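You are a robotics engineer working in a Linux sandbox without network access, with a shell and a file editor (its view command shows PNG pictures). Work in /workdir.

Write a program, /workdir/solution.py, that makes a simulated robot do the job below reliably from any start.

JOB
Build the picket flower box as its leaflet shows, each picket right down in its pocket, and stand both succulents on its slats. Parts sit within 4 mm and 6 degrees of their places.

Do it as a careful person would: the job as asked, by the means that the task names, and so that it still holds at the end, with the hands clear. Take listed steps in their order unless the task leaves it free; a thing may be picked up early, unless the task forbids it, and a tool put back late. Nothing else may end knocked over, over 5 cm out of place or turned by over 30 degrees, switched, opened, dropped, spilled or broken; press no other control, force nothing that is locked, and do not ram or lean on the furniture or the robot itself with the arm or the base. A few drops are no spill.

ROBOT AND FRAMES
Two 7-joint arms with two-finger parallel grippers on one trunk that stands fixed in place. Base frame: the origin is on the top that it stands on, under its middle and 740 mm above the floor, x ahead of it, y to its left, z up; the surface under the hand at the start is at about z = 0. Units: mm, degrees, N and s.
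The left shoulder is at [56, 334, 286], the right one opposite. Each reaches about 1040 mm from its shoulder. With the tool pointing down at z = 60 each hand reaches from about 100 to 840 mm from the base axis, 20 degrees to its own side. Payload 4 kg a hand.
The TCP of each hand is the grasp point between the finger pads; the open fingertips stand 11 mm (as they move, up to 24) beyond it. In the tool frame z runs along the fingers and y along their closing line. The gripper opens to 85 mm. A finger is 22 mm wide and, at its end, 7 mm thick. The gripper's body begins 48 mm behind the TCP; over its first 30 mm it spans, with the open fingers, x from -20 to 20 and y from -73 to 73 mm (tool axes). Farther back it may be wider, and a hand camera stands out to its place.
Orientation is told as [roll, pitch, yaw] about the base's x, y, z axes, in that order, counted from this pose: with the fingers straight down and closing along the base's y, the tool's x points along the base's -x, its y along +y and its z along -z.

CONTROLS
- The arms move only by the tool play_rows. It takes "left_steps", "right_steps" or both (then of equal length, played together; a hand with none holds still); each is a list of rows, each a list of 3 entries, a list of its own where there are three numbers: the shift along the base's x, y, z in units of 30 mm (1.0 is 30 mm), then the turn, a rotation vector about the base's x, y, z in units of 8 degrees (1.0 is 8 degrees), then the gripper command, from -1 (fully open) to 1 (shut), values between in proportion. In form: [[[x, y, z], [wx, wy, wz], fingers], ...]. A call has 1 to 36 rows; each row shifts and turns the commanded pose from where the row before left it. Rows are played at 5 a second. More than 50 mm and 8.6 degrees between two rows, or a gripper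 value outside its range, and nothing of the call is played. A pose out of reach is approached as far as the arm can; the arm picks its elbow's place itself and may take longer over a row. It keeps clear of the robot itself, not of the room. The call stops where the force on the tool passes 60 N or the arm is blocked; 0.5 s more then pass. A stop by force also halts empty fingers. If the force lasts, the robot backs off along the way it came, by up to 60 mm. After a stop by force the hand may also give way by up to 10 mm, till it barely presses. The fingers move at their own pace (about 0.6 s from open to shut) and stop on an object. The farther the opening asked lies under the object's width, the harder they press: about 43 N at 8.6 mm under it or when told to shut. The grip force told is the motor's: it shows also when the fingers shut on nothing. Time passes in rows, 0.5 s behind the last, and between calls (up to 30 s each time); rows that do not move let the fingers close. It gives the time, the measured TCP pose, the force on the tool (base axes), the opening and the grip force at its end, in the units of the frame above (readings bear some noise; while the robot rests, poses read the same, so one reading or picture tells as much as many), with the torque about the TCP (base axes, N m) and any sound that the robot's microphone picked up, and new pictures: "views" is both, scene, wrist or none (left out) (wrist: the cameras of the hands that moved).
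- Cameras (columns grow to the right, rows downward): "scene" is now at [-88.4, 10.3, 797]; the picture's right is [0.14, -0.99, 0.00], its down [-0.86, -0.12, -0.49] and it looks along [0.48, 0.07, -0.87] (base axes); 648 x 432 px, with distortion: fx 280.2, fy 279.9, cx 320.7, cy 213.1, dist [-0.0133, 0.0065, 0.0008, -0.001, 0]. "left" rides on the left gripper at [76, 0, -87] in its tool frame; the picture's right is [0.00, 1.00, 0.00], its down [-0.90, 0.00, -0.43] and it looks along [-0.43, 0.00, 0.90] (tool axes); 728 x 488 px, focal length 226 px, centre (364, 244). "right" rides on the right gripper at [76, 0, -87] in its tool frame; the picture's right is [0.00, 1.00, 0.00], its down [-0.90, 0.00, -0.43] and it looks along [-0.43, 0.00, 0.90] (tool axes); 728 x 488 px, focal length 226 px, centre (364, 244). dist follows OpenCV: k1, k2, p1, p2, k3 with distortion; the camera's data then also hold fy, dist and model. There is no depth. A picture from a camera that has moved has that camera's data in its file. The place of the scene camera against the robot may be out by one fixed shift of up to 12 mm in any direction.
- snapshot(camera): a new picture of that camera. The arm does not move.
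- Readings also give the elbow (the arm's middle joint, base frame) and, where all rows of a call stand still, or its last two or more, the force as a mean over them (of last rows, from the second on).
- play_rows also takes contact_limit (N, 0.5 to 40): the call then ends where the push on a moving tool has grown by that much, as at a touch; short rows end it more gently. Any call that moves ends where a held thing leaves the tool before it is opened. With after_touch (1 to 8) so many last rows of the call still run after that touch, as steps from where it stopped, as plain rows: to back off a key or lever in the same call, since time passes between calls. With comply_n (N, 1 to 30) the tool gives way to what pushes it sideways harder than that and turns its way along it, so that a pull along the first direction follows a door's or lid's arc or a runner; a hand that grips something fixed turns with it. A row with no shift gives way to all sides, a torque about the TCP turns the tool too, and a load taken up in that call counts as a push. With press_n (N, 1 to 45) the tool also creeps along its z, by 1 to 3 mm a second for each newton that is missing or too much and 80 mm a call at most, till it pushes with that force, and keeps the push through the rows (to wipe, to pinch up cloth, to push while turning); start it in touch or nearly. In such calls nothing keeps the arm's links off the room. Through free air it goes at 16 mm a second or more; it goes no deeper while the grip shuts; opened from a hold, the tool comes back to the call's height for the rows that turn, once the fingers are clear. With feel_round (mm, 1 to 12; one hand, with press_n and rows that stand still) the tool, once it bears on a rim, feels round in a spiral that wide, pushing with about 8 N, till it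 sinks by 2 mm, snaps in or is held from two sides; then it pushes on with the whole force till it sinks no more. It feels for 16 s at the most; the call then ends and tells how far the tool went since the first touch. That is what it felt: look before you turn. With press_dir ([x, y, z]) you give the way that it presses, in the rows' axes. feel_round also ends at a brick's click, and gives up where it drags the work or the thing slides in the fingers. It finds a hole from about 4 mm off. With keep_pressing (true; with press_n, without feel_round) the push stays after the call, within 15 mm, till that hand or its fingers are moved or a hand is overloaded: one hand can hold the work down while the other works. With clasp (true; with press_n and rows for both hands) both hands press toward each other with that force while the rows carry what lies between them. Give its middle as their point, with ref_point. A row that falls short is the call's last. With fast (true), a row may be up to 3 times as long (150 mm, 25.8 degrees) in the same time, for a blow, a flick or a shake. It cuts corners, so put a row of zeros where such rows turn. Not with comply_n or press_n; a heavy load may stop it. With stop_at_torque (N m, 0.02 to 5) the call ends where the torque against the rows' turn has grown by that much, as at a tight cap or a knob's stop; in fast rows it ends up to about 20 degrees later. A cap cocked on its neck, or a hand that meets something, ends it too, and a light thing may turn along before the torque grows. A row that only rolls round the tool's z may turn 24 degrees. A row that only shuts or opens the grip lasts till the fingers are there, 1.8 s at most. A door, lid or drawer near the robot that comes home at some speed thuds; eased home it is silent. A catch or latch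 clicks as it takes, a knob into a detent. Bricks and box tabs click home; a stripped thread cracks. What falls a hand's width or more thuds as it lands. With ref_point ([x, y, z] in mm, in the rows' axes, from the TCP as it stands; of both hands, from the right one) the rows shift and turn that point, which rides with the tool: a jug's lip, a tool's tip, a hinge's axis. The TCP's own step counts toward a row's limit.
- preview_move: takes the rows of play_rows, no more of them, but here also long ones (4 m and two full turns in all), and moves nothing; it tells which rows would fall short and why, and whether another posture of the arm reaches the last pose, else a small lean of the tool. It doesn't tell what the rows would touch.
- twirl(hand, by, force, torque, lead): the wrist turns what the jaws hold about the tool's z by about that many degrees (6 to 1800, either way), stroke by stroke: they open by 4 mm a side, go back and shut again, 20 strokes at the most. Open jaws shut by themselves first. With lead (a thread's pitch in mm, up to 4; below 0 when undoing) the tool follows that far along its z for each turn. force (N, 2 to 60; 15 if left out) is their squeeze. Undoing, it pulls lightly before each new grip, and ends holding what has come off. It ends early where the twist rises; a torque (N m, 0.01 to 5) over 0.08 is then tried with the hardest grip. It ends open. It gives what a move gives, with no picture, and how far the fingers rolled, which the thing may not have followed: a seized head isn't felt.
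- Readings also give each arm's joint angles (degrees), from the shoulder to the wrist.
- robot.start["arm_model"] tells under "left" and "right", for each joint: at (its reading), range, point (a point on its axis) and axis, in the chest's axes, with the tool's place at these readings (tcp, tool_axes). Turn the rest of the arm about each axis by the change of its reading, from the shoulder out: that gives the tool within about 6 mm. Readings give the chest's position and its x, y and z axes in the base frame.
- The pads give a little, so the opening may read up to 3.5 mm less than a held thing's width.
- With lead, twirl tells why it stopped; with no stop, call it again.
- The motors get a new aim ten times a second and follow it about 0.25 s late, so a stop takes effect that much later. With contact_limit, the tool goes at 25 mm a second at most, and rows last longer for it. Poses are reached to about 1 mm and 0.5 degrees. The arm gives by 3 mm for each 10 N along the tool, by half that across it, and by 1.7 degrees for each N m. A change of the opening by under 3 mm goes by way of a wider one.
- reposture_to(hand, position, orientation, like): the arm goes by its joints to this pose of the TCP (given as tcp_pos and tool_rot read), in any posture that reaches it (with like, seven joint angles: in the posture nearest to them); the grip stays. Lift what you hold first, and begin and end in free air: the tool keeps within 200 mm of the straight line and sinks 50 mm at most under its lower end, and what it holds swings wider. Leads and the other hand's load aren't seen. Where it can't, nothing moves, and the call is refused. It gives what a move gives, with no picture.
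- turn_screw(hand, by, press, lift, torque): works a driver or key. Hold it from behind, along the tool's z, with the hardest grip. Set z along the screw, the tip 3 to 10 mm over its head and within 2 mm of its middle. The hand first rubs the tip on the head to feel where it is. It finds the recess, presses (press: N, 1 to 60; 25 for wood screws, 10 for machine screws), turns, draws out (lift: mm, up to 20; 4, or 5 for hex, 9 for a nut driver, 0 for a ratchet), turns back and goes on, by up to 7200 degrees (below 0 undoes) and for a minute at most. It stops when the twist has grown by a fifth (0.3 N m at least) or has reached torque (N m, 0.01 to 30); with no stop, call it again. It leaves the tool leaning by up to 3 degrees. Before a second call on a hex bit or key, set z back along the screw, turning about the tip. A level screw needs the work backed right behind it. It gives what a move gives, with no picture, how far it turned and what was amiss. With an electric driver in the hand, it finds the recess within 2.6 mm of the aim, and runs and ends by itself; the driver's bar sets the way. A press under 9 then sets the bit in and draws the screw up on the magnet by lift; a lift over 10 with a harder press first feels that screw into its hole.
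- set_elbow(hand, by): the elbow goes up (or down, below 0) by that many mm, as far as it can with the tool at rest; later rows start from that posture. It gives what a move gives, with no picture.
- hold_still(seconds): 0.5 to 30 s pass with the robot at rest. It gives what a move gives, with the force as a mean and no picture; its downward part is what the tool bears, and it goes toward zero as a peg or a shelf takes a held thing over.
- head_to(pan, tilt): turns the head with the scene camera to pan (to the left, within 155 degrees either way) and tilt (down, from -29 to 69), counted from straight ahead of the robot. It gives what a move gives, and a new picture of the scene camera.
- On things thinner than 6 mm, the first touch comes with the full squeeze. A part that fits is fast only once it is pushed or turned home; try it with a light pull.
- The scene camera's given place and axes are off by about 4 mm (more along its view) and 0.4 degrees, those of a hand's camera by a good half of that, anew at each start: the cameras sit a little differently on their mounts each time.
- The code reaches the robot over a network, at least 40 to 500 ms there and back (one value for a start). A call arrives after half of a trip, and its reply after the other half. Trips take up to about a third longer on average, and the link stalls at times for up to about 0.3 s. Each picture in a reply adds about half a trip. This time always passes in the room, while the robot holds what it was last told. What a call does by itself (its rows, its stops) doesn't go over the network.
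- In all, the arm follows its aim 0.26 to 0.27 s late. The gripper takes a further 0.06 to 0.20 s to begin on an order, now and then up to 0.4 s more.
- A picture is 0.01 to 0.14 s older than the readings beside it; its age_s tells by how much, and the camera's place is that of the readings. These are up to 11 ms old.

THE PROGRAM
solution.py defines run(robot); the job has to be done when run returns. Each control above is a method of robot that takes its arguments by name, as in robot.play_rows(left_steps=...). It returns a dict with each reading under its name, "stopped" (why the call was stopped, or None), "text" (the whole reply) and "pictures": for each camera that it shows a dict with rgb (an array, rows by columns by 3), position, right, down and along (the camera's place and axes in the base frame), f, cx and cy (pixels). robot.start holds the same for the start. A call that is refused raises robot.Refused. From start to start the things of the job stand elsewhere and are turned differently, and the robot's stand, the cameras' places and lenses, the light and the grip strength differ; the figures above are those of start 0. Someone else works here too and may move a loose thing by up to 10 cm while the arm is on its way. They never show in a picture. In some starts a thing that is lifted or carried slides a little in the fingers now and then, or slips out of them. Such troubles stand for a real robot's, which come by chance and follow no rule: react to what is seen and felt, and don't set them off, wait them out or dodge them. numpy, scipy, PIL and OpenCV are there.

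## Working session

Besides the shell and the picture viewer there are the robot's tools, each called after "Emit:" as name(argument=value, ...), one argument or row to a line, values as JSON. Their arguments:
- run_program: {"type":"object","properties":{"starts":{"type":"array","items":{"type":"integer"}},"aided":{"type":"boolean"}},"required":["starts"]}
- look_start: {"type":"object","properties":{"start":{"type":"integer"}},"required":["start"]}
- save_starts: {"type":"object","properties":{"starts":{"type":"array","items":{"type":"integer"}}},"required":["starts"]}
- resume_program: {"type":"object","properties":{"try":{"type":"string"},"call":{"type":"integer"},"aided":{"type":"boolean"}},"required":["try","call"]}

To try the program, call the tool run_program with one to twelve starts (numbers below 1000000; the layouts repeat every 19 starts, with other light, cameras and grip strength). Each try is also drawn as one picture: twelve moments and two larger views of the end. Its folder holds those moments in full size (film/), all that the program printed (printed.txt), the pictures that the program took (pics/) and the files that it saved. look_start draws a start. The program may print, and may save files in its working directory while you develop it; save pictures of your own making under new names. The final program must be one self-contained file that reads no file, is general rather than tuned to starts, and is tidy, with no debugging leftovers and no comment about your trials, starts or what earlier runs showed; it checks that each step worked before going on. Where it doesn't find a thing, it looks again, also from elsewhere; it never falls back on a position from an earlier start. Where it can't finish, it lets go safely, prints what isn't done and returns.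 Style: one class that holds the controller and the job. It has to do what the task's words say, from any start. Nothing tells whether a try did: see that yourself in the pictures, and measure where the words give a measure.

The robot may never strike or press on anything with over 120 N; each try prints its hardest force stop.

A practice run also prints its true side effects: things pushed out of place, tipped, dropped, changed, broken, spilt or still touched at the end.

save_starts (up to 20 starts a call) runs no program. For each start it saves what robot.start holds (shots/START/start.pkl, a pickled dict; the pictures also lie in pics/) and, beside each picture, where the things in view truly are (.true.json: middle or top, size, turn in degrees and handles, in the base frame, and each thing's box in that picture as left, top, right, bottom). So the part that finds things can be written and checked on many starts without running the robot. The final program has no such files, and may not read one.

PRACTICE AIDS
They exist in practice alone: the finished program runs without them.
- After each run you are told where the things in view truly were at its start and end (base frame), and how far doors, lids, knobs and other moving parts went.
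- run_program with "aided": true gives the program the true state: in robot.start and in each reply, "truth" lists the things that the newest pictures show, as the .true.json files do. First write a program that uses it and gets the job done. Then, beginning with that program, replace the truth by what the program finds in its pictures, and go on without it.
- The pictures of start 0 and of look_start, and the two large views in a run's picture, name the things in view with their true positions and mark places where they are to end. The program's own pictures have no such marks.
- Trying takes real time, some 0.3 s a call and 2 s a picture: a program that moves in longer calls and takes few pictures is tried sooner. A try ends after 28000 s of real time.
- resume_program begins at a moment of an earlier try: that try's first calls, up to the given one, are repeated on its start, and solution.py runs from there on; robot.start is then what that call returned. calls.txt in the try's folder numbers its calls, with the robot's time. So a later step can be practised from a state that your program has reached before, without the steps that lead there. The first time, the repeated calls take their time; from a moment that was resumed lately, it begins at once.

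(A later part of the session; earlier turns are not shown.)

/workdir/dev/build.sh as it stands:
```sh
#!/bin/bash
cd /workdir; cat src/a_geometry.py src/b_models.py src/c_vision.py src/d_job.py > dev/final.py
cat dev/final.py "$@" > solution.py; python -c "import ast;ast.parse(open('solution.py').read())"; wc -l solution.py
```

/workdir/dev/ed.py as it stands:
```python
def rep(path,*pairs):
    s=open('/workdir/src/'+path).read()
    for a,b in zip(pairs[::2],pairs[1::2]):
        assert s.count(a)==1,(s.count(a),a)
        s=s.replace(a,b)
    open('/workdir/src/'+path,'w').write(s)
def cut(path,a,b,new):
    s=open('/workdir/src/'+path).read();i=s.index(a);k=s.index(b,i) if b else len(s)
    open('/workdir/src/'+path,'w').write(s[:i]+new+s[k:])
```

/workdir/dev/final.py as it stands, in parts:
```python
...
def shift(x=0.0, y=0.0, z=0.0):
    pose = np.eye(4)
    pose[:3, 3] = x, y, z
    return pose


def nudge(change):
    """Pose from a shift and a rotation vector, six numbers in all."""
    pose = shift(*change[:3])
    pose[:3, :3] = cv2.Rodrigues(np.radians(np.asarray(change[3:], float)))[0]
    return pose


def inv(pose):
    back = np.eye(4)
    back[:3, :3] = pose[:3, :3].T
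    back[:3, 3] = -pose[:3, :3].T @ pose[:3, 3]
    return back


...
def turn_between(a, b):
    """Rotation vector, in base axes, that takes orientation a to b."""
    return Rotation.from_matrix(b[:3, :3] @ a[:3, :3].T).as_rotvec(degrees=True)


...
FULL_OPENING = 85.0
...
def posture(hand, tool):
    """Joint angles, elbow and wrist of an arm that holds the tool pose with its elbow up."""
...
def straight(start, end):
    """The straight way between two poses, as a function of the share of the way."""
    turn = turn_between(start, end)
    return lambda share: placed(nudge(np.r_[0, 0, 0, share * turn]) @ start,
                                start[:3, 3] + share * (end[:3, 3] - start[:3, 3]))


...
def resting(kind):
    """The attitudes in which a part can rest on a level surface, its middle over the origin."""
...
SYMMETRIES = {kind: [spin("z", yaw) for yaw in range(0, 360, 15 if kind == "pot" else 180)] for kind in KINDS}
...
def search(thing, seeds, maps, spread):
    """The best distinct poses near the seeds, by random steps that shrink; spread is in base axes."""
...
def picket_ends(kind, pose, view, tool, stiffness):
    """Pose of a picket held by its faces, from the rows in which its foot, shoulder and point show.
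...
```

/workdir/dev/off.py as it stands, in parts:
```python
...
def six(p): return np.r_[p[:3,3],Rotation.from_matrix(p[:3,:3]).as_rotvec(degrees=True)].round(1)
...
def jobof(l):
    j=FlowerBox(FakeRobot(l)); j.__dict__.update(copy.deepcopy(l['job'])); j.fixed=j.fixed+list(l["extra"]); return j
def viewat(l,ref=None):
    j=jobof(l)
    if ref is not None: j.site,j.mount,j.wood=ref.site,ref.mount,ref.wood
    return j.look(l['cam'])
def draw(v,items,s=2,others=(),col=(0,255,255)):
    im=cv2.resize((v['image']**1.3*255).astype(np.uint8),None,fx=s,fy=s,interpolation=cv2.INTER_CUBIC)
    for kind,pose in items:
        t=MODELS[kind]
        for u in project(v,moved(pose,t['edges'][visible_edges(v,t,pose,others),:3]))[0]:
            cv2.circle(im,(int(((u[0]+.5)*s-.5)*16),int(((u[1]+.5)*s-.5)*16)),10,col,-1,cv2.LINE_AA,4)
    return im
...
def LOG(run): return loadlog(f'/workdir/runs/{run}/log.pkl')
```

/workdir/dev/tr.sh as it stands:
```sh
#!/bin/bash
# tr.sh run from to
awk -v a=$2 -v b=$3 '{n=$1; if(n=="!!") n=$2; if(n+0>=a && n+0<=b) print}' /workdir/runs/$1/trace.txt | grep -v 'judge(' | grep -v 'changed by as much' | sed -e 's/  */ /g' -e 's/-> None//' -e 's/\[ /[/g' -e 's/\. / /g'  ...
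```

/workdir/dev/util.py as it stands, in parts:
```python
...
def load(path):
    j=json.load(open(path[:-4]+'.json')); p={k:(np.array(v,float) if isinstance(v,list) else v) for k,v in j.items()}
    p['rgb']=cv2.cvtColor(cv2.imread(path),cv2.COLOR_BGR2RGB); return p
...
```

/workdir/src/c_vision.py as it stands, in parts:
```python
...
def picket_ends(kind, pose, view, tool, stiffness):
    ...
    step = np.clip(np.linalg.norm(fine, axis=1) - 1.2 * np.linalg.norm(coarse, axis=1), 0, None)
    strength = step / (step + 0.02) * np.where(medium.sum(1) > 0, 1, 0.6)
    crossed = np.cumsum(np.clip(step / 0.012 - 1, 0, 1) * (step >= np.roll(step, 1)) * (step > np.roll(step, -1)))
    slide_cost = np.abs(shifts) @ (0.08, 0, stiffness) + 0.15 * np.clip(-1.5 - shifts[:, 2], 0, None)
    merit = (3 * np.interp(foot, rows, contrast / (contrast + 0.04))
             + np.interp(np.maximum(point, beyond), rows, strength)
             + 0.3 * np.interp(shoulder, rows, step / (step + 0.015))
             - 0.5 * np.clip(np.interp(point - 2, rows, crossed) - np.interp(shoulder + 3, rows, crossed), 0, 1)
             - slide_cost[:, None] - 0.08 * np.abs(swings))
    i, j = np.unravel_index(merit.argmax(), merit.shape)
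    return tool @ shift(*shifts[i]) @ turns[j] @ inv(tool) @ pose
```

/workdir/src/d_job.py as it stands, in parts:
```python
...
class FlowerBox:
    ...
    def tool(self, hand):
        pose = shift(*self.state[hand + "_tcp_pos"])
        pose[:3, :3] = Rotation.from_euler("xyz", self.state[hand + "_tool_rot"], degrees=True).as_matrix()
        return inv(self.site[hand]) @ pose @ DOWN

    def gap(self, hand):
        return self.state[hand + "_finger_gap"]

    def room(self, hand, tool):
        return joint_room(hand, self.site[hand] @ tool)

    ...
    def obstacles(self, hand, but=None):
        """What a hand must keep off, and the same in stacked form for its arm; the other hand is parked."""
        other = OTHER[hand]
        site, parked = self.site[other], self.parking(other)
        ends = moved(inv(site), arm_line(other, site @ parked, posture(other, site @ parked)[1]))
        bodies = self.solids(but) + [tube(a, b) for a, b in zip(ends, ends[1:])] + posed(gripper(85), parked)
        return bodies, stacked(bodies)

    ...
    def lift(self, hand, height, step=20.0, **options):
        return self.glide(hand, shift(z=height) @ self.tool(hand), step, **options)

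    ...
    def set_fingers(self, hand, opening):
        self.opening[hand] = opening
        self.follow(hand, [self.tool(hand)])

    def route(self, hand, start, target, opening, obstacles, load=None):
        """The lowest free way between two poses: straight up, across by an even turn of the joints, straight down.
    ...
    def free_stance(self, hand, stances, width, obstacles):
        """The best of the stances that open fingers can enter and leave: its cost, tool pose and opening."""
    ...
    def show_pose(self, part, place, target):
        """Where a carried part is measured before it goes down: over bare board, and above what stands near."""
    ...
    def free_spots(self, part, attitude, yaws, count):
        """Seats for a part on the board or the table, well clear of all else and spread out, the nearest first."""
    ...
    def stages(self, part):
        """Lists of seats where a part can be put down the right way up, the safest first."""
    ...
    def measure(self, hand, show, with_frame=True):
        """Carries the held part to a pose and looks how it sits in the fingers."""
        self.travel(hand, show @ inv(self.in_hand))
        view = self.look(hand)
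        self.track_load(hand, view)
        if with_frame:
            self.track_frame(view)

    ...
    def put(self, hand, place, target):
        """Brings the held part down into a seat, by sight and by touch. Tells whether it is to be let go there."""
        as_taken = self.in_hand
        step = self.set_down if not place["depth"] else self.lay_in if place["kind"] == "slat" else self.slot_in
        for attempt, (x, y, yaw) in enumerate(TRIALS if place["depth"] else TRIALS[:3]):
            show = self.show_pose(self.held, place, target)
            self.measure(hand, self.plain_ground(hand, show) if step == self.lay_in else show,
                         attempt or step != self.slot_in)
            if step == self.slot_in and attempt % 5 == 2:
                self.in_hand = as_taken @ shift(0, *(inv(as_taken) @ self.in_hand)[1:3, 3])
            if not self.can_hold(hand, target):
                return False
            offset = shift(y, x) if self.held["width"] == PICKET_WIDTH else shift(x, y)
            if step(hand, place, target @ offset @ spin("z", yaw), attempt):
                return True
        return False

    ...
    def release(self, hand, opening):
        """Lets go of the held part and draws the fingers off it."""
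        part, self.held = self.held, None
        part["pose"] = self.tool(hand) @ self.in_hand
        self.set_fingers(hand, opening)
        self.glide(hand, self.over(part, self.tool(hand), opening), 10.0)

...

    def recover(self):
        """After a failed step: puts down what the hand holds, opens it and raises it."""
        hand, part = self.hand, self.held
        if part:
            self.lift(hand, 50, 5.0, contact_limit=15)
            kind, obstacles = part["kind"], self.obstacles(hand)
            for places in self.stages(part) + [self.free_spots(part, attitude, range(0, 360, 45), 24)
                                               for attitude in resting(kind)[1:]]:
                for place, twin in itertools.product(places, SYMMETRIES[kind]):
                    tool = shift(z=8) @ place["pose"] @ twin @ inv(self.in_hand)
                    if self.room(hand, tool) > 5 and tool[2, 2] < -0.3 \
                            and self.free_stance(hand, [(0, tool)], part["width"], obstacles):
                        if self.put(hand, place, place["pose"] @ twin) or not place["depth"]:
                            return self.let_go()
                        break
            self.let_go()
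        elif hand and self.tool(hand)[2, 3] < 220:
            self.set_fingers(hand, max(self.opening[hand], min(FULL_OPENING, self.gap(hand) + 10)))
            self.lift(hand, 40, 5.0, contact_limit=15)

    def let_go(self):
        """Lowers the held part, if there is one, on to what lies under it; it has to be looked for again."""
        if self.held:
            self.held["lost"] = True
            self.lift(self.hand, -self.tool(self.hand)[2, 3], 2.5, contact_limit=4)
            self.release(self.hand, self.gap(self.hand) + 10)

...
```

View /workdir/runs/023_start115/film.png

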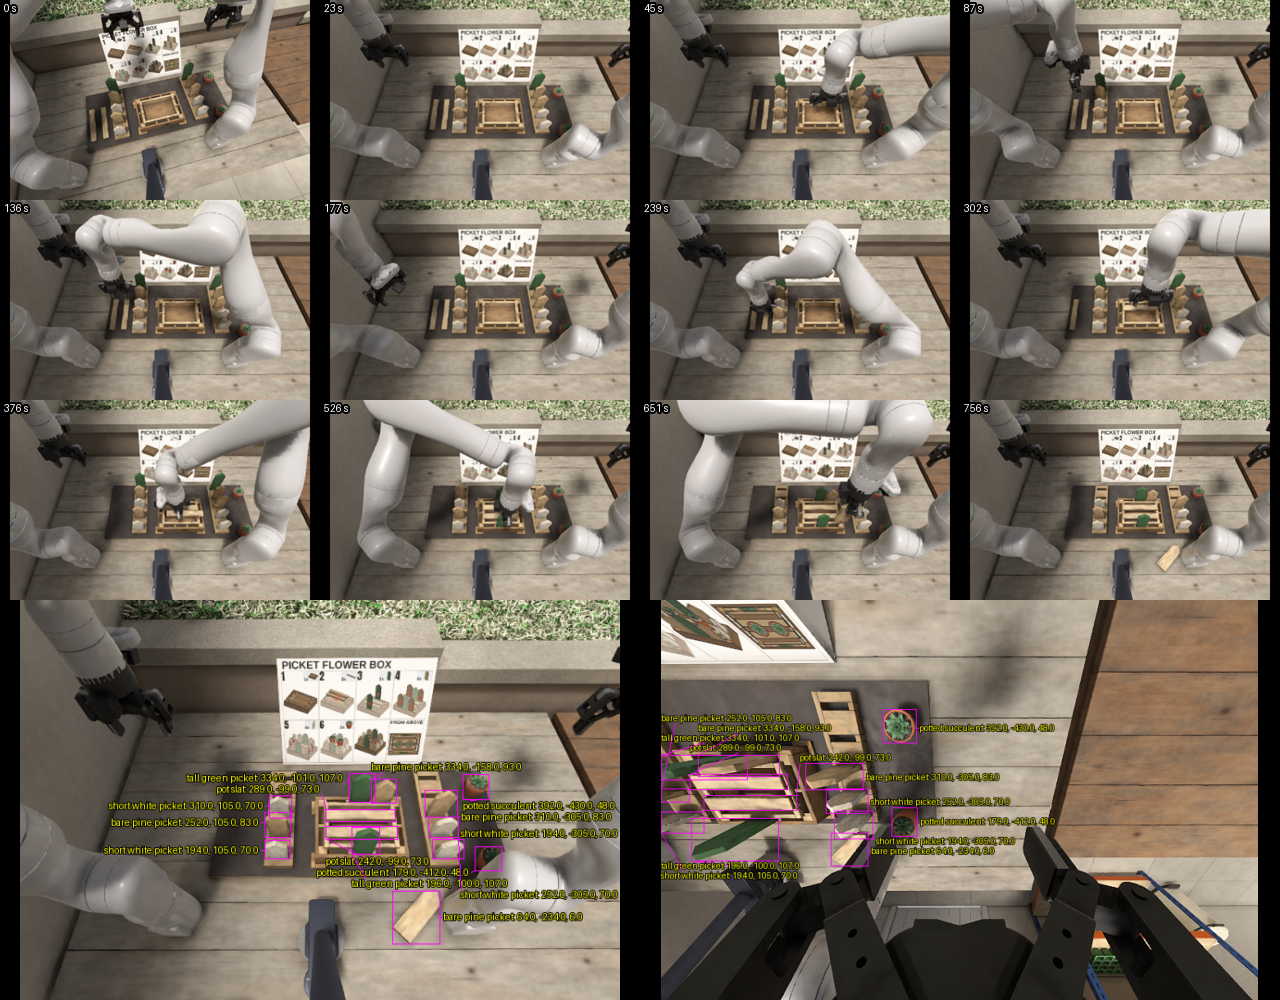

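```bash
cd /workdir && cat > dev/t7.py <<'EOF'
exec(open('/workdir/dev/off.py').read())
L=LOG('023_start115')
ims=[]
for i in (34,31):
    l=L[i]; j=jobof(l); v=viewat(l); hand=l['cam']; tool=j.tool(hand); pose=tool@j.in_hand
    seen=picket_ends('pine',pose,v,tool,0.02)
    print(six(j.in_hand),six(inv(tool)@seen))
    raw=cv2.resize((v['image']**1.3*255).astype(np.uint8),None,fx=3,fy=3,interpolation=cv2.INTER_CUBIC)
    a=draw(v,[('pine',pose)],3); b=draw(v,[('pine',seen)],3,col=(255,0,0))
    ims+= [x[350:1250,364*3-130:364*3+130] for x in (raw,a,b)]
cv2.imwrite('/workdir/dev/v115.png',np.hstack(ims)[...,::-1])
EOF
python3 dev/t7.py
```

```text
[  -0.6   -0.   119.3 -180.    -0.    -0.2] [  26.    -0.   117.9 -179.     0.    18.6]
[ -0.9  -0.  119.7   0.  179.7   0. ] [ -6.8   0.  144.    0.  176.7   0. ]
```

View /workdir/dev/v115.png

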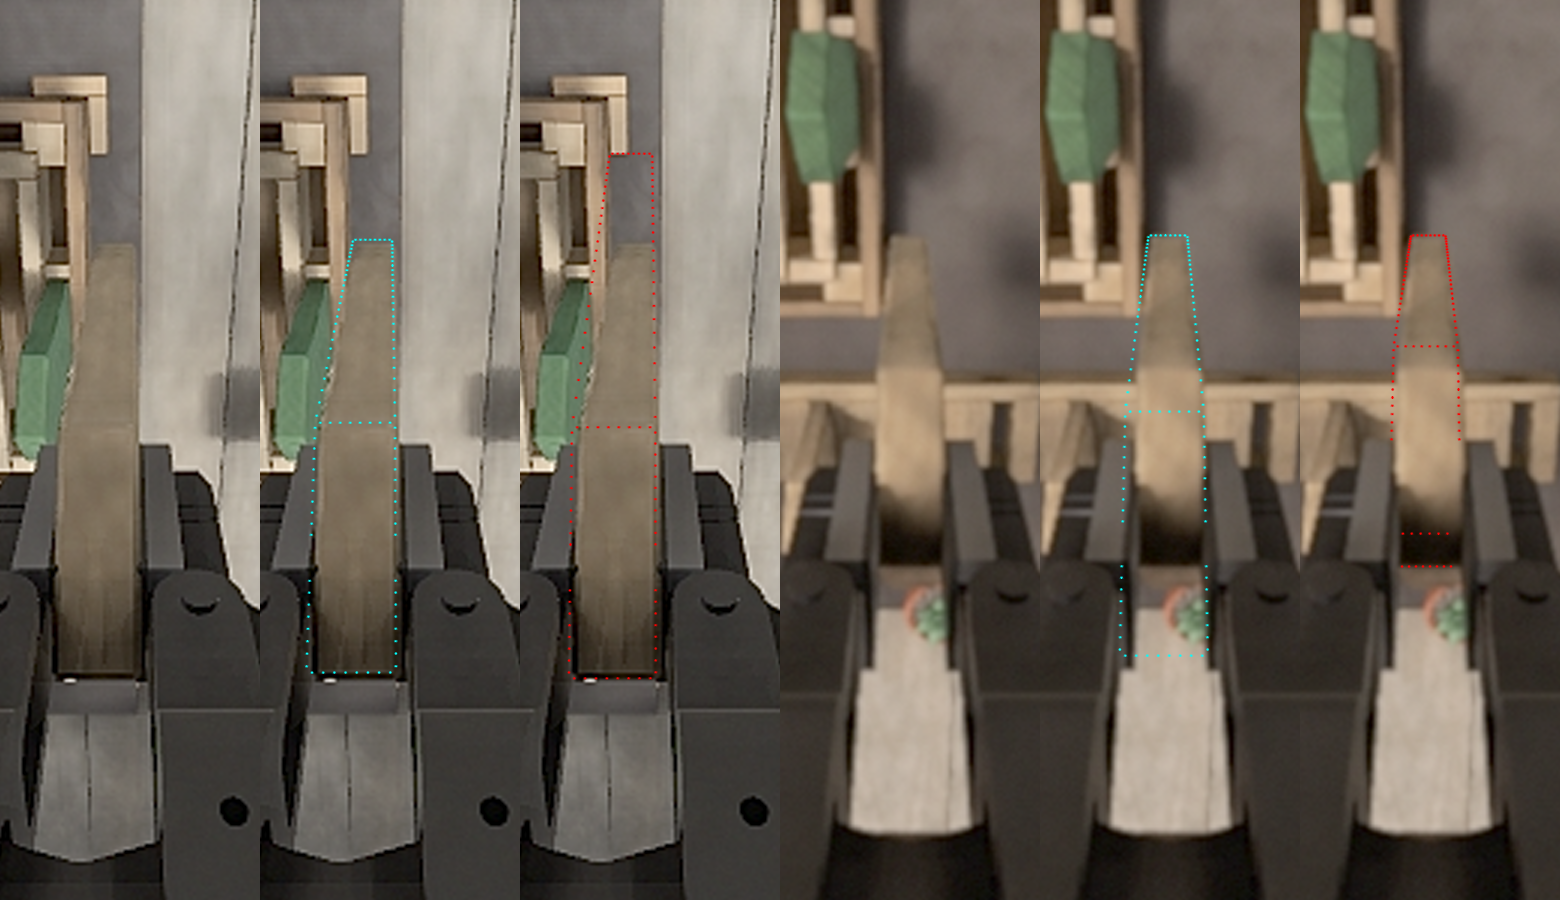

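```bash
cd /workdir && cat > dev/ebench.py <<'EOF'
# collects every in-hand picture of a face-held picket, with what happened next
exec(open('/workdir/dev/off.py').read())
import glob,re
out=[]
for d in sorted(glob.glob('/workdir/runs/0[12][0-9]_start*')):
    run=os.path.basename(d)
    if run[:3]<'018' or not os.path.exists(d+'/log.pkl'): continue
    T=open(d+'/trace.txt').read().split('\n'); L=None
    for i,t in enumerate(T):
        m=re.search(r'track_load\((\w+), view(\d+)\) -> None \[(.*)\]',t)
        if not m: continue
        L=L or LOG(run); l=L[int(m[2])]; held=l['job']['held']
        if held['width']!=12 or l['job']['in_hand'][2,2]>-.75: continue
        sinks=[]
        for u in T[i+1:]:
            if 'track_load' in u or 'release(' in u or 'recover' in u or 'hunt' in u: break
            k=re.search(r'sink\(.*\], (-?[\d.]+), [\d.]+, \d+\) -> (-?[\d.]+)',u)
            if k: sinks.append((float(k[1]),float(k[2])))
        j=jobof(l); v=viewat(l); tool=j.tool(m[1])
        v={k:v[k] for k in ('pose','focal','centre','radial')}|{'image':(v['image'][:,330:400]*255).round().astype(np.uint8)}
        out.append(dict(run=run,n=int(m[2]),kind=held['kind'],felt=held['felt'],before=j.in_hand,after=np.array(m[3].split(),float),view=v,tool=tool,sinks=sinks,ok='release(' in u))
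pickle.dump(out,open('/workdir/dev/ends.pkl','wb')); print(len(out))
EOF
time python3 dev/ebench.py; cat > dev/ebench2.py <<'EOF'
exec(open('/workdir/dev/off.py').read())
E=pickle.load(open('/workdir/dev/ends.pkl','rb'))
def full(e):
    v=dict(e['view']); im=np.zeros((488,728,3),np.float32); im[:,330:400]=v['image']/255; v['image']=im; return v
def swing(a,b): return turn_between(a,b)[1]
if __name__=='__main__':
  for e in E:
    a=nudge(e['after']); d=(a-e['before'])[:3,3]; s=swing(e['before'],a)
    if abs(d[0])>2.5 or abs(d[2])>3 or not e['ok']:
        print(e['run'][:3],e['run'][9:],e['n'],e['kind'],'felt' if e['felt'] else '','dx %.1f dz %.1f sw %.1f'%(d[0],d[2],s),'OK' if e['ok'] else 'fail',e['sinks'][-1:])
EOF
python3 dev/ebench2.py
```

```text
502
018 73 30 green  dx -1.8 dz 19.5 sw -0.7 OK [(-14.0, -3.21)]
020 72 17 green  dx -2.4 dz 24.0 sw -0.9 OK [(-14.0, -1.6)]
020 72 26 pine  dx -0.9 dz 12.5 sw -0.7 OK [(-14.0, -0.51)]
020 72 32 pine  dx -2.2 dz 5.0 sw -0.3 OK [(-14.0, 0.9)]
020 74 41 white  dx 0.5 dz -0.5 sw 0.0 fail [(28.0, 41.38)]
020 75 27 pine  dx -0.3 dz 4.5 sw -0.1 OK [(-14.0, 0.99)]
020 75 45 white  dx 0.6 dz 0.8 sw 0.4 fail [(28.0, 40.25)]
020 83 32 pine  dx -0.5 dz 19.0 sw -0.2 OK [(-14.0, -3.8)]
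020 88 26 pine  dx 0.7 dz 6.0 sw 0.4 OK [(-14.0, -0.31)]
020 88 32 pine  dx 0.7 dz 0.0 sw 0.2 fail [(28.0, 40.7)]
021 107 32 pine  dx 0.8 dz 7.0 sw 0.1 OK [(-14.0, -2.1)]
021 107 47 white  dx 4.0 dz -1.1 sw 2.6 OK [(-14.0, 8.0)]
021 76 29 pine  dx 1.7 dz 7.5 sw 0.8 OK [(-14.0, -0.81)]
021 77 44 white  dx 0.7 dz -0.5 sw -0.1 fail [(28.0, 41.0)]
021 78 26 green  dx -0.3 dz 6.5 sw -0.2 OK [(-14.0, -0.7)]
021 78 29 green  dx 0.0 dz 5.5 sw -0.0 OK [(-14.0, -0.21)]
021 84 29 pine  dx -0.3 dz -0.3 sw 0.1 fail [(47.0, 49.45)]
021 84 30 pine  dx 0.0 dz 7.0 sw -0.0 OK [(-14.0, 0.36)]
021 86 30 green  dx -1.6 dz 27.5 sw -0.8 OK [(-14.0, -4.49)]
021 86 33 pine  dx -0.2 dz 7.0 sw -0.1 OK [(-14.0, 0.49)]
021 92 30 pine  dx -0.5 dz 7.5 sw -0.3 OK [(-14.0, 2.1)]
021 92 36 pine  dx 0.7 dz 9.0 sw 0.3 OK [(-14.0, -3.6)]
021 92 39 white  dx -0.7 dz 8.5 sw -0.4 OK [(-14.0, -2.8)]
021 93 31 pine  dx 0.7 dz 4.0 sw 0.3 OK [(-14.0, -0.61)]
023 108 46 white  dx -0.5 dz -0.7 sw -0.1 fail [(28.0, 41.65)]
023 111 44 pine  dx 0.9 dz 0.2 sw 0.2 fail [(28.0, 41.05)]
023 112 22 green  dx 0.6 dz -0.0 sw 0.1 fail [(28.0, 40.9)]
023 112 29 pine  dx -1.0 dz 5.0 sw -0.0 OK [(-14.0, 1.11)]
023 112 35 pine  dx 0.6 dz 1.0 sw 0.3 fail [(28.0, 40.2)]
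023 112 39 pine  dx -0.5 dz 3.5 sw -0.3 OK [(-14.0, 1.2)]
023 113 23 pine  dx 0.5 dz 14.5 sw 0.3 OK [(-14.0, -0.6)]
023 113 38 white  dx -0.0 dz 4.5 sw 0.0 OK [(-14.0, -4.4)]
023 115 31 pine  dx -5.9 dz 24.3 sw -3.0 OK [(-14.0, -3.95)]
023 115 34 pine  dx 26.6 dz -1.4 sw 12.0 fail [(55.0, 147.64)]
023 126 38 white  dx -1.0 dz 16.0 sw -0.9 OK [(-14.0, -1.89)]
023 132 24 pine  dx 0.7 dz 11.5 sw 0.3 OK [(-14.0, 0.09)]
023 132 36 white  dx -1.2 dz 9.0 sw -0.1 OK [(-14.0, -1.81)]
023 76 29 pine  dx -1.0 dz 25.5 sw -0.5 OK [(-14.0, -7.9)]
023 76 38 white  dx -1.3 dz 10.5 sw -0.9 OK [(-14.0, -3.2)]
real	0m30.033s
user	0m27.259s
sys	0m1.453s
```

```bash
cd /workdir && sed -n '258,266p' runs/023_start115/calls.txt | cut -c1-200; cat > dev/t8.py <<'EOF'
exec(open('/workdir/dev/off.py').read())
L=LOG('023_start115')
l=L[34]; j=jobof(l); hand='left'
j.in_hand=nudge([26,0.5,117.9,-179,0,18.6])
place=j.seats[5]; target=nudge([-68.8,-58.6,22,0,0,-90])
t0=shift(-1.8,0,147.64)@target@inv(j.in_hand)
show=nudge([-100.3,-57.4,334.8,-121,121,12.6])
ob=j.obstacles(hand)
print('room start',[round(j.room(hand,shift(z=z)@t0),1) for z in (0,20,40,60,80)],'show',[round(j.room(hand,shift(z=z)@show),1) for z in (0,20,40)])
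print(posture(hand,j.site[hand]@t0)[0])
start=shift(z=50)@t0; goal=nudge([102.5,-286.2,296.8,121,121,-12.6])
for f in (j.route,j.roundabout):
    w=f(hand,start,goal,12,ob,('pine',j.in_hand))
    if w:
        P=[start]+w[0]+w[1]
        print(len(w[0]),[(round(np.linalg.norm((b-a)[:3,3])),round(np.linalg.norm(turn_between(a,b)),1)) for a,b in zip(P,P[1:])])
        print([round(j.room(hand,p)) for p in P])
        break
EOF
python3 dev/t8.py
```

```text
258 653.6 s play_rows
259 655.0 s play_rows
260 658.1 s play_rows
261 662.6 s play_rows
262 665.3 s play_rows
263 667.5 s play_rows
264 671.2 s play_rows
265 672.5 s play_rows
266 674.6 s play_rows
room start [np.float64(15.6), np.float64(12.1), np.float64(8.5), np.float64(4.6), np.float64(0.5)] show [np.float64(8.3), np.float64(4.5), np.float64(0.4)]
[76.23 37.15  0.   57.99  2.78 96.4  13.76]
1 [(0, np.float64(0.0)), (5, np.float64(2.9)), (9, np.float64(5.4)), (11, np.float64(7.2)), (11, np.float64(7.2)), (11, np.float64(7.2)), (11, np.float64(7.2)), (11, np.float64(7.2)), (11, np.float64(7.2)), (11, np.float64(7.2)), (11, np.float64(7.2)), (10, np.float64(7.2)), (10, np.float64(7.2)), (10, np.float64(7.2)), (10, np.float64(7.2)), (10, np.float64(7.2)), (10, np.float64(7.2)), (10, np.float64(7.2)), (10, np.float64(7.2)), (9, np.float64(7.2)), (9, np.float64(7.2)), (9, np.float64(7.2)), (9, np.float64(7.2)), (9, np.float64(7.2)), (9, np.float64(7.2)), (9, np.float64(7.2)), (6, np.float64(5.0)), (3, np.float64(2.5)), (51, np.float64(0.0))]
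[7, 7, 7, 7, 7, 7, 7, 7, 7, 7, 8, 6, 5, 3, 1, -1, -3, -5, -7, -9, -11, -13, -15, -17, -19, -20, -22, -24, -24, -24]
```

```bash
cd /workdir && python3 - <<'EOF'
exec(open('dev/ed.py').read())
rep('c_vision.py','''             - slide_cost[:, None] - 0.08 * np.abs(swings))''','''             - slide_cost[:, None] - 0.06 * np.abs(swings) - 0.015 * swings ** 2)''')
rep('d_job.py','''            show = self.show_pose(self.held, place, target)
            self.measure(''','''            if step == self.slot_in and abs(turn_between(as_taken, self.in_hand)[1]) > 4:
                self.in_hand = as_taken @ shift(0, *(inv(as_taken) @ self.in_hand)[1:3, 3])
            show = self.show_pose(self.held, place, target)
            self.measure(''')
cut('d_job.py','''    def recover(self):''','''    def let_go(self):''','''    def refuge(self, hand, places):
        """The first of the seats to which the hand can bring the held part, with the part's pose there, or None."""
        part, obstacles = self.held, self.obstacles(hand)
        for place, twin in itertools.product(places, SYMMETRIES[part["kind"]]):
            target = place["pose"] @ twin
            tool, show = (pose @ inv(self.in_hand) for pose in (shift(z=8) @ target,
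                                                                self.show_pose(part, place, target)))
            if self.room(hand, tool) > 5 and self.room(hand, show) > 0 and tool[2, 2] < -0.3 \\
                    and self.free_stance(hand, [(0, tool)], part["width"], obstacles) \\
                    and self.route(hand, self.tool(hand), show, part["width"], obstacles, (part["kind"], self.in_hand)):
                return place, target
        return None

    def recover(self):
        """After a failed step: puts down what the hand holds, opens it and raises it."""
        hand, part = self.hand, self.held
        if part:
            if self.room(hand, shift(z=50) @ self.tool(hand)) > 0:
                self.lift(hand, 50, 5.0, contact_limit=15)
            for places in self.stages(part) + [self.free_spots(part, attitude, range(0, 360, 45), 24)
                                               for attitude in resting(part["kind"])[1:]]:
                found = self.refuge(hand, places)
                if found and (self.put(hand, *found) or not found[0]["depth"]):
                    break
            self.let_go()
        elif hand and self.tool(hand)[2, 3] < 220:
            self.set_fingers(hand, max(self.opening[hand], min(FULL_OPENING, self.gap(hand) + 10)))
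            self.lift(hand, 40, 5.0, contact_limit=15)

''')
EOF
cat > dev/ebench3.py <<'EOF'
__name__='x'
exec(open('/workdir/dev/ebench2.py').read())
n=0
for e in E:
    pose=e['tool']@e['before']; seen=picket_ends(e['kind'],pose,full(e),e['tool'],0.12 if e['felt'] else 0.02)
    pose=seen if np.linalg.norm((seen-pose)[:3,3])>3 else straight(pose,seen)(0.5)
    a=inv(e['tool'])@pose; d=a[:3,3]-e['after'][:3]
    if abs(d[0])>0.4 or abs(d[2])>1: n+=1; print(e['run'],e['n'],e['kind'],'now',six(a),'was',e['after'],e['ok'],e['sinks'][-1:])
print(n)
EOF
python3 dev/ebench3.py
```

```text
023_start115 31 pine now [ -3.7   0.  131.1   0.  178.3   0. ] was [ -6.8   0.2 144.    0.  176.7   0. ] True [(-14.0, -3.95)]
023_start115 34 pine now [  -6.8   -0.   118.6 -179.9   -0.    -4.8] was [  26.     0.5  117.9 -179.     0.    18.6] False [(55.0, 147.64)]
2
```

```bash
cd /workdir && awk '{n=$1; if((n+0>=407 && n+0<=413)) print; }' runs/023_start111/trace.txt | cut -c1-200 | head; grep -A6 '412 spot\|413 spot' runs/023_start111/trace.txt | cut -c1-160 | head -20;  grep -B1 -A12 ' 37 spot(white' runs/023_start111/trace.txt | cut -c1-120,330-420 | tail -32; echo; dev/tr.sh 023_start114 281 290 250 | head; dev/tr.sh 023_start76 364 375 250 | head -8
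```

```text
    407 track_frame(view58) -> None [314.7  49.4   0.    0.    0.    0.1]
    407 is_seated(<white [ -29.3  -98.3   22.     0.    -0.  -180. ] S seated>, [view58]) -> True 
407 fill(seat(white [ 29.3 -98.3  22. ])) -> None  cpu19
  407 pick(move(right <white [-71.7 204.4  12.    0.3   0.3  90. ] S> cost 48 grip [  -0.   -0.   94. -180.   -0.   -0.] open 30/30 to [ 29.3 -98.3  22.   -0.    0.   -0. ])) -> False gap 30.4
    407 travel(right, [ -70.7  204.4  169.9 -127.  -127.1    0.4], 30.00) -> None q[ 68  48 -11  58   8  74  13]
      407 travel(left, [ 26.2 439.9 340.  180.   -0.2   0. ], 85.00) -> None q[-14   2  18  99   0  80  31]
    413 confirm(<white [-71.7 204.4  12.    0.3   0.3  90. ] S>, [view59]) -> False <white [-71.7 204.4  12.    0.3   0.3  90. ] S LOST>
      413 spot(white, [view59], [[arr, [1.50, 1.50, 0, 1.50, 1.50, 0.70]]], <white [-71.7 204.4  12.    0.3   0.3  90. ] S>) -> None 
  413 hunt(<white [-71.7 204.4  12.    0.3   0.3  90. ] S LOST>) -> None <white [-71.2 205.5  12.    0.7  -0.3  90.4] S> cpu17
    413 travel(left, [-111.3  346.4  290.    90.  -155.9   -0. ], 85.00) -> None q[  7 -23  18 126   7  76 129]
      413 spot(white, [view59], [[arr, [1.50, 1.50, 0, 1.50, 1.50, 0.70]]], <white [-71.7 204.4  12.    0.3   0.3  90. ] S>) -> None 
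        judge(white [59]) [-70.8 205.1  12.    0.7   0.1  89.7] 0.95 0.21
      judge(white [59]) [-70.8 205.1  12.    0.7   0.1  89.7] 0.95 0.21
  413 hunt(<white [-71.7 204.4  12.    0.3   0.3  90. ] S LOST>) -> None <white [-71.2 205.5  12.    0.7  -0.3  90.4] S> cpu17
    413 travel(left, [-111.3  346.4  290.    90.  -155.9   -0. ], 85.00) -> None q[  7 -23  18 126   7  76 129]
      413 travel(right, [  23.1 -440.1  340.   180.    -0.4    0. ], 85.00) -> None q[  7  -4  17 104   1  79  10]
    419 travel(left, [ -1.3 234.4 290.  127.3 127.3   0. ], 85.00) -> None q[-25  -5 -32 114  -3  71 -96]
    judge(pine [2, 4, 6, 8, 9]) [ 45.3 205.4  12.   -1.5  -0.   89.9] 0.70 0.00
  37 spot(white, [view2, view4, view6, view8, view9], [[arr, [1.50, 1.50, 0, 1.50, 1.50, 0.70]]]) -> <white [ -13.4 -204
    judge(white [2, 4, 6, 8, 9]) [ -72.3 -204.9   12.     0.5    0.    90. ] 0.93 0.61
    judge(white [2, 4, 6, 8, 9]) [ -13.4 -204.4   12.     0.2   -0.4   90.1] 0.91 0.79
    judge(white [2, 4, 6, 8, 9]) [-71.1 204.6  12.    0.1  -0.2  90.1] 0.86 0.17
    judge(white [2, 4, 6, 8, 9]) [ 44.1 204.2  12.    0.7  -0.1  90.3] 0.80 0.72
  37 spot(white, [view2, view4, view6, view8, view9], [[arr, [1.50, 1.50, 0, 1.50, 1.50, 0.70]]]) -> <white [ -72.3 -204
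    judge(white [2, 4, 6, 8, 9]) [ -72.3 -204.9   12.     0.5    0.    90. ] 0.93 0.61
    judge(white [2, 4, 6, 8, 9]) [-71.1 204.6  12.    0.1  -0.2  90.1] 0.86 0.17
    judge(white [2, 4, 6, 8, 9]) [ 44.1 204.2  12.    0.7  -0.1  90.3] 0.80 0.72
  37 spot(white, [view2, view4, view6, view8, view9], [[arr, [1.50, 1.50, 0, 1.50, 1.50, 0.70]]]) -> <white [ 44.1 204.2
    judge(white [2, 4, 6, 8, 9]) [-71.1 204.6  12.    0.1  -0.2  90.1] 0.86 0.17
    judge(white [2, 4, 6, 8, 9]) [ 44.1 204.2  12.    0.7  -0.1  90.3] 0.80 0.72
  37 spot(white, [view2, view4, view6, view8, view9], [[arr, [1.50, 1.50, 0, 1.50, 1.50, 0.70]]]) -> None 
    judge(white [2, 4, 6, 8, 9]) [-71.1 204.6  12.    0.1  -0.2  90.1] 0.86 0.17
  37 spot(slat, [view2, view4, view6, view8, view9], [[arr, [4, 4, 0, 0, 0, 4]], [arr, [4, 4, 0, 0, 0, 4]], [arr, [1.50,
    judge(slat [2, 4, 6, 8, 9]) [ 14.7 283.9  12.    0.    0.    0.2] 0.86 0.63
    judge(slat [2, 4, 6, 8, 9]) [ 14.7 284.   12.    0.    0.    0.2] 0.86 0.63
    judge(slat [2, 4, 6, 8, 9]) [ 14.7 284.   12.    0.    0.    0.2] 0.86 0.63
    judge(slat [2, 4, 6, 8, 9]) [ 14.9 344.7  12.    0.    0.    0.1] 0.84 0.59
    judge(slat [2, 4, 6, 8, 9]) [ 14.7 284.   12.    0.    0.    0.2] 0.86 0.63
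    judge(slat [2, 4, 6, 8, 9]) [ 14.9 344.7  12.    0.    0.    0.1] 0.85 0.59
    judge(slat [2, 4, 6, 8, 9]) [ 14.8 344.7  12.    0.    0.    0.1] 0.85 0.59
    judge(slat [2, 4, 6, 8, 9]) [ 14.8 344.6  12.    0.    0.    0.1] 0.85 0.59
  37 spot(slat, [view2, view4, view6, view8, view9], [[arr, [4, 4, 0, 0, 0, 4]], [arr, [4, 4, 0, 0, 0, 4]], [arr, [1.50,
    judge(slat [2, 4, 6, 8, 9]) [ 14.9 344.7  12.    0.    0.    0.1] 0.85 0.59

 281 track_frame(view38)  [266.6 100.1 0 0 0 -0.1]
 281 is_seated(<pine [-68.8 58.6 22 0 0 90 ] S seated>, [view38]) -> True 
281 fill(seat(white [-29.3 98.3 22 ]))  
 281 pick(move(right <white [-71.6 204.9 12 0.2 0.5 89.6] S> cost 51 grip [0 0 94 -180 0 0] open 30/30 to [-29.3 98.3 22 0 0 0 ])) -> False gap 30.9
 281 travel(right, [-70.3 205.2 170 -127.6 -126.7 0.7], 30.00)  q[74 55 -11 44 8 82 8]
 284 confirm(<white [-71.6 204.9 12 0.2 0.5 89.6] S>, [view39]) -> True <white [-71.9 204.4 12 0.2 0.1 90.3] S>
 284 spot(white, [view39], [[arr, [1.50, 1.50, 0, 1.50, 1.50, 0.70]]], <white [-71.6 204.9 12 0.2 0.5 89.6] S>) -> <white [-71.9 204.4 12 0.2 0.1 90.3] S> 
 284 pick(move(right <white [-12.8 -204.4 12 0.1 -0.2 90 ] S> cost 50 grip [0 0 94 0 180 0] open 30/30 to [-29.3 98.3 22 0 0 -180 ])) -> True gap 12.2
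 284 travel(right, [-12.9 -204.7 169.8 -127.2 127.1 0.2], 30.00)  q[78 11 34 125 -8 46 -129]
 287 confirm(<white [-12.8 -204.4 12 0.1 -0.2 90 ] S>, [view40]) -> True <white [-13.4 -204.5 12 -0.3 -0.2 89.9] S>
 364 track_frame(view51)  [265.6 100.3 0 0 0 -0.5]
 364 is_seated(<pot [0 40 80 0 0 120] R seated>, [view51]) -> True 
364 fill(seat(pot [0 -40 80]))  cpu11
 364 pick(move(left <pot [-60.1 -372 12 0 0 0 ] R> cost 75 grip [-13.5 0 50.2 -63.5 153.3 -8.4] open 74/74 to [0 -40 80 0 0 -15])) -> False gap 74.5 cpu3
 364 travel(left, [-60.1 -372 119.4 63.5 -153.3 8.4], 74.50)  q[57 50 -25 72 7 54 59]
 364 travel(right, [75.6 -439.9 340 180 0.2 0 ], 85.00)  q[20 -5 20 105 2 80 0]
 370 confirm(<pot [-60.1 -372 12 0 0 0 ] R>, [view52]) -> True <pot [-57.1 -373.5 12 0 0 0 ] R>
 370 spot(pot, [view52], [[arr, [4, 4, 0, 0, 0, 0]], [arr, [4, 4, 0, 0, 0, 0]], [arr, [4, 4, 0, 0, 0, 4]]], <pot [-60.1 -372 12 0 0 0 ] R>) -> <pot [-57.1 -373.5 12 0 0 0 ] R> 
```

```bash
cd /workdir; ls; wc -l src/*.py solution.py; cat dev/build.sh; ls runs | tail -20
```

```text
dev
pics
runs
shots
solution.py
src
start0
   304 src/a_geometry.py
   228 src/b_models.py
   365 src/c_vision.py
   960 src/d_job.py
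  1923 solution.py
  3780 total
#!/bin/bash
cd /workdir; cat src/a_geometry.py src/b_models.py src/c_vision.py src/d_job.py > dev/final.py
cat dev/final.py "$@" > solution.py; python -c "import ast;ast.parse(open('solution.py').read())"; wc -l solution.py
022_start104
022_start105
022_start106
022_start95
022_start96
022_start97
022_start98
022_start99
023_start108
023_start110
023_start111
023_start112
023_start113
023_start114
023_start115
023_start126
023_start128
023_start130
023_start132
023_start76
```

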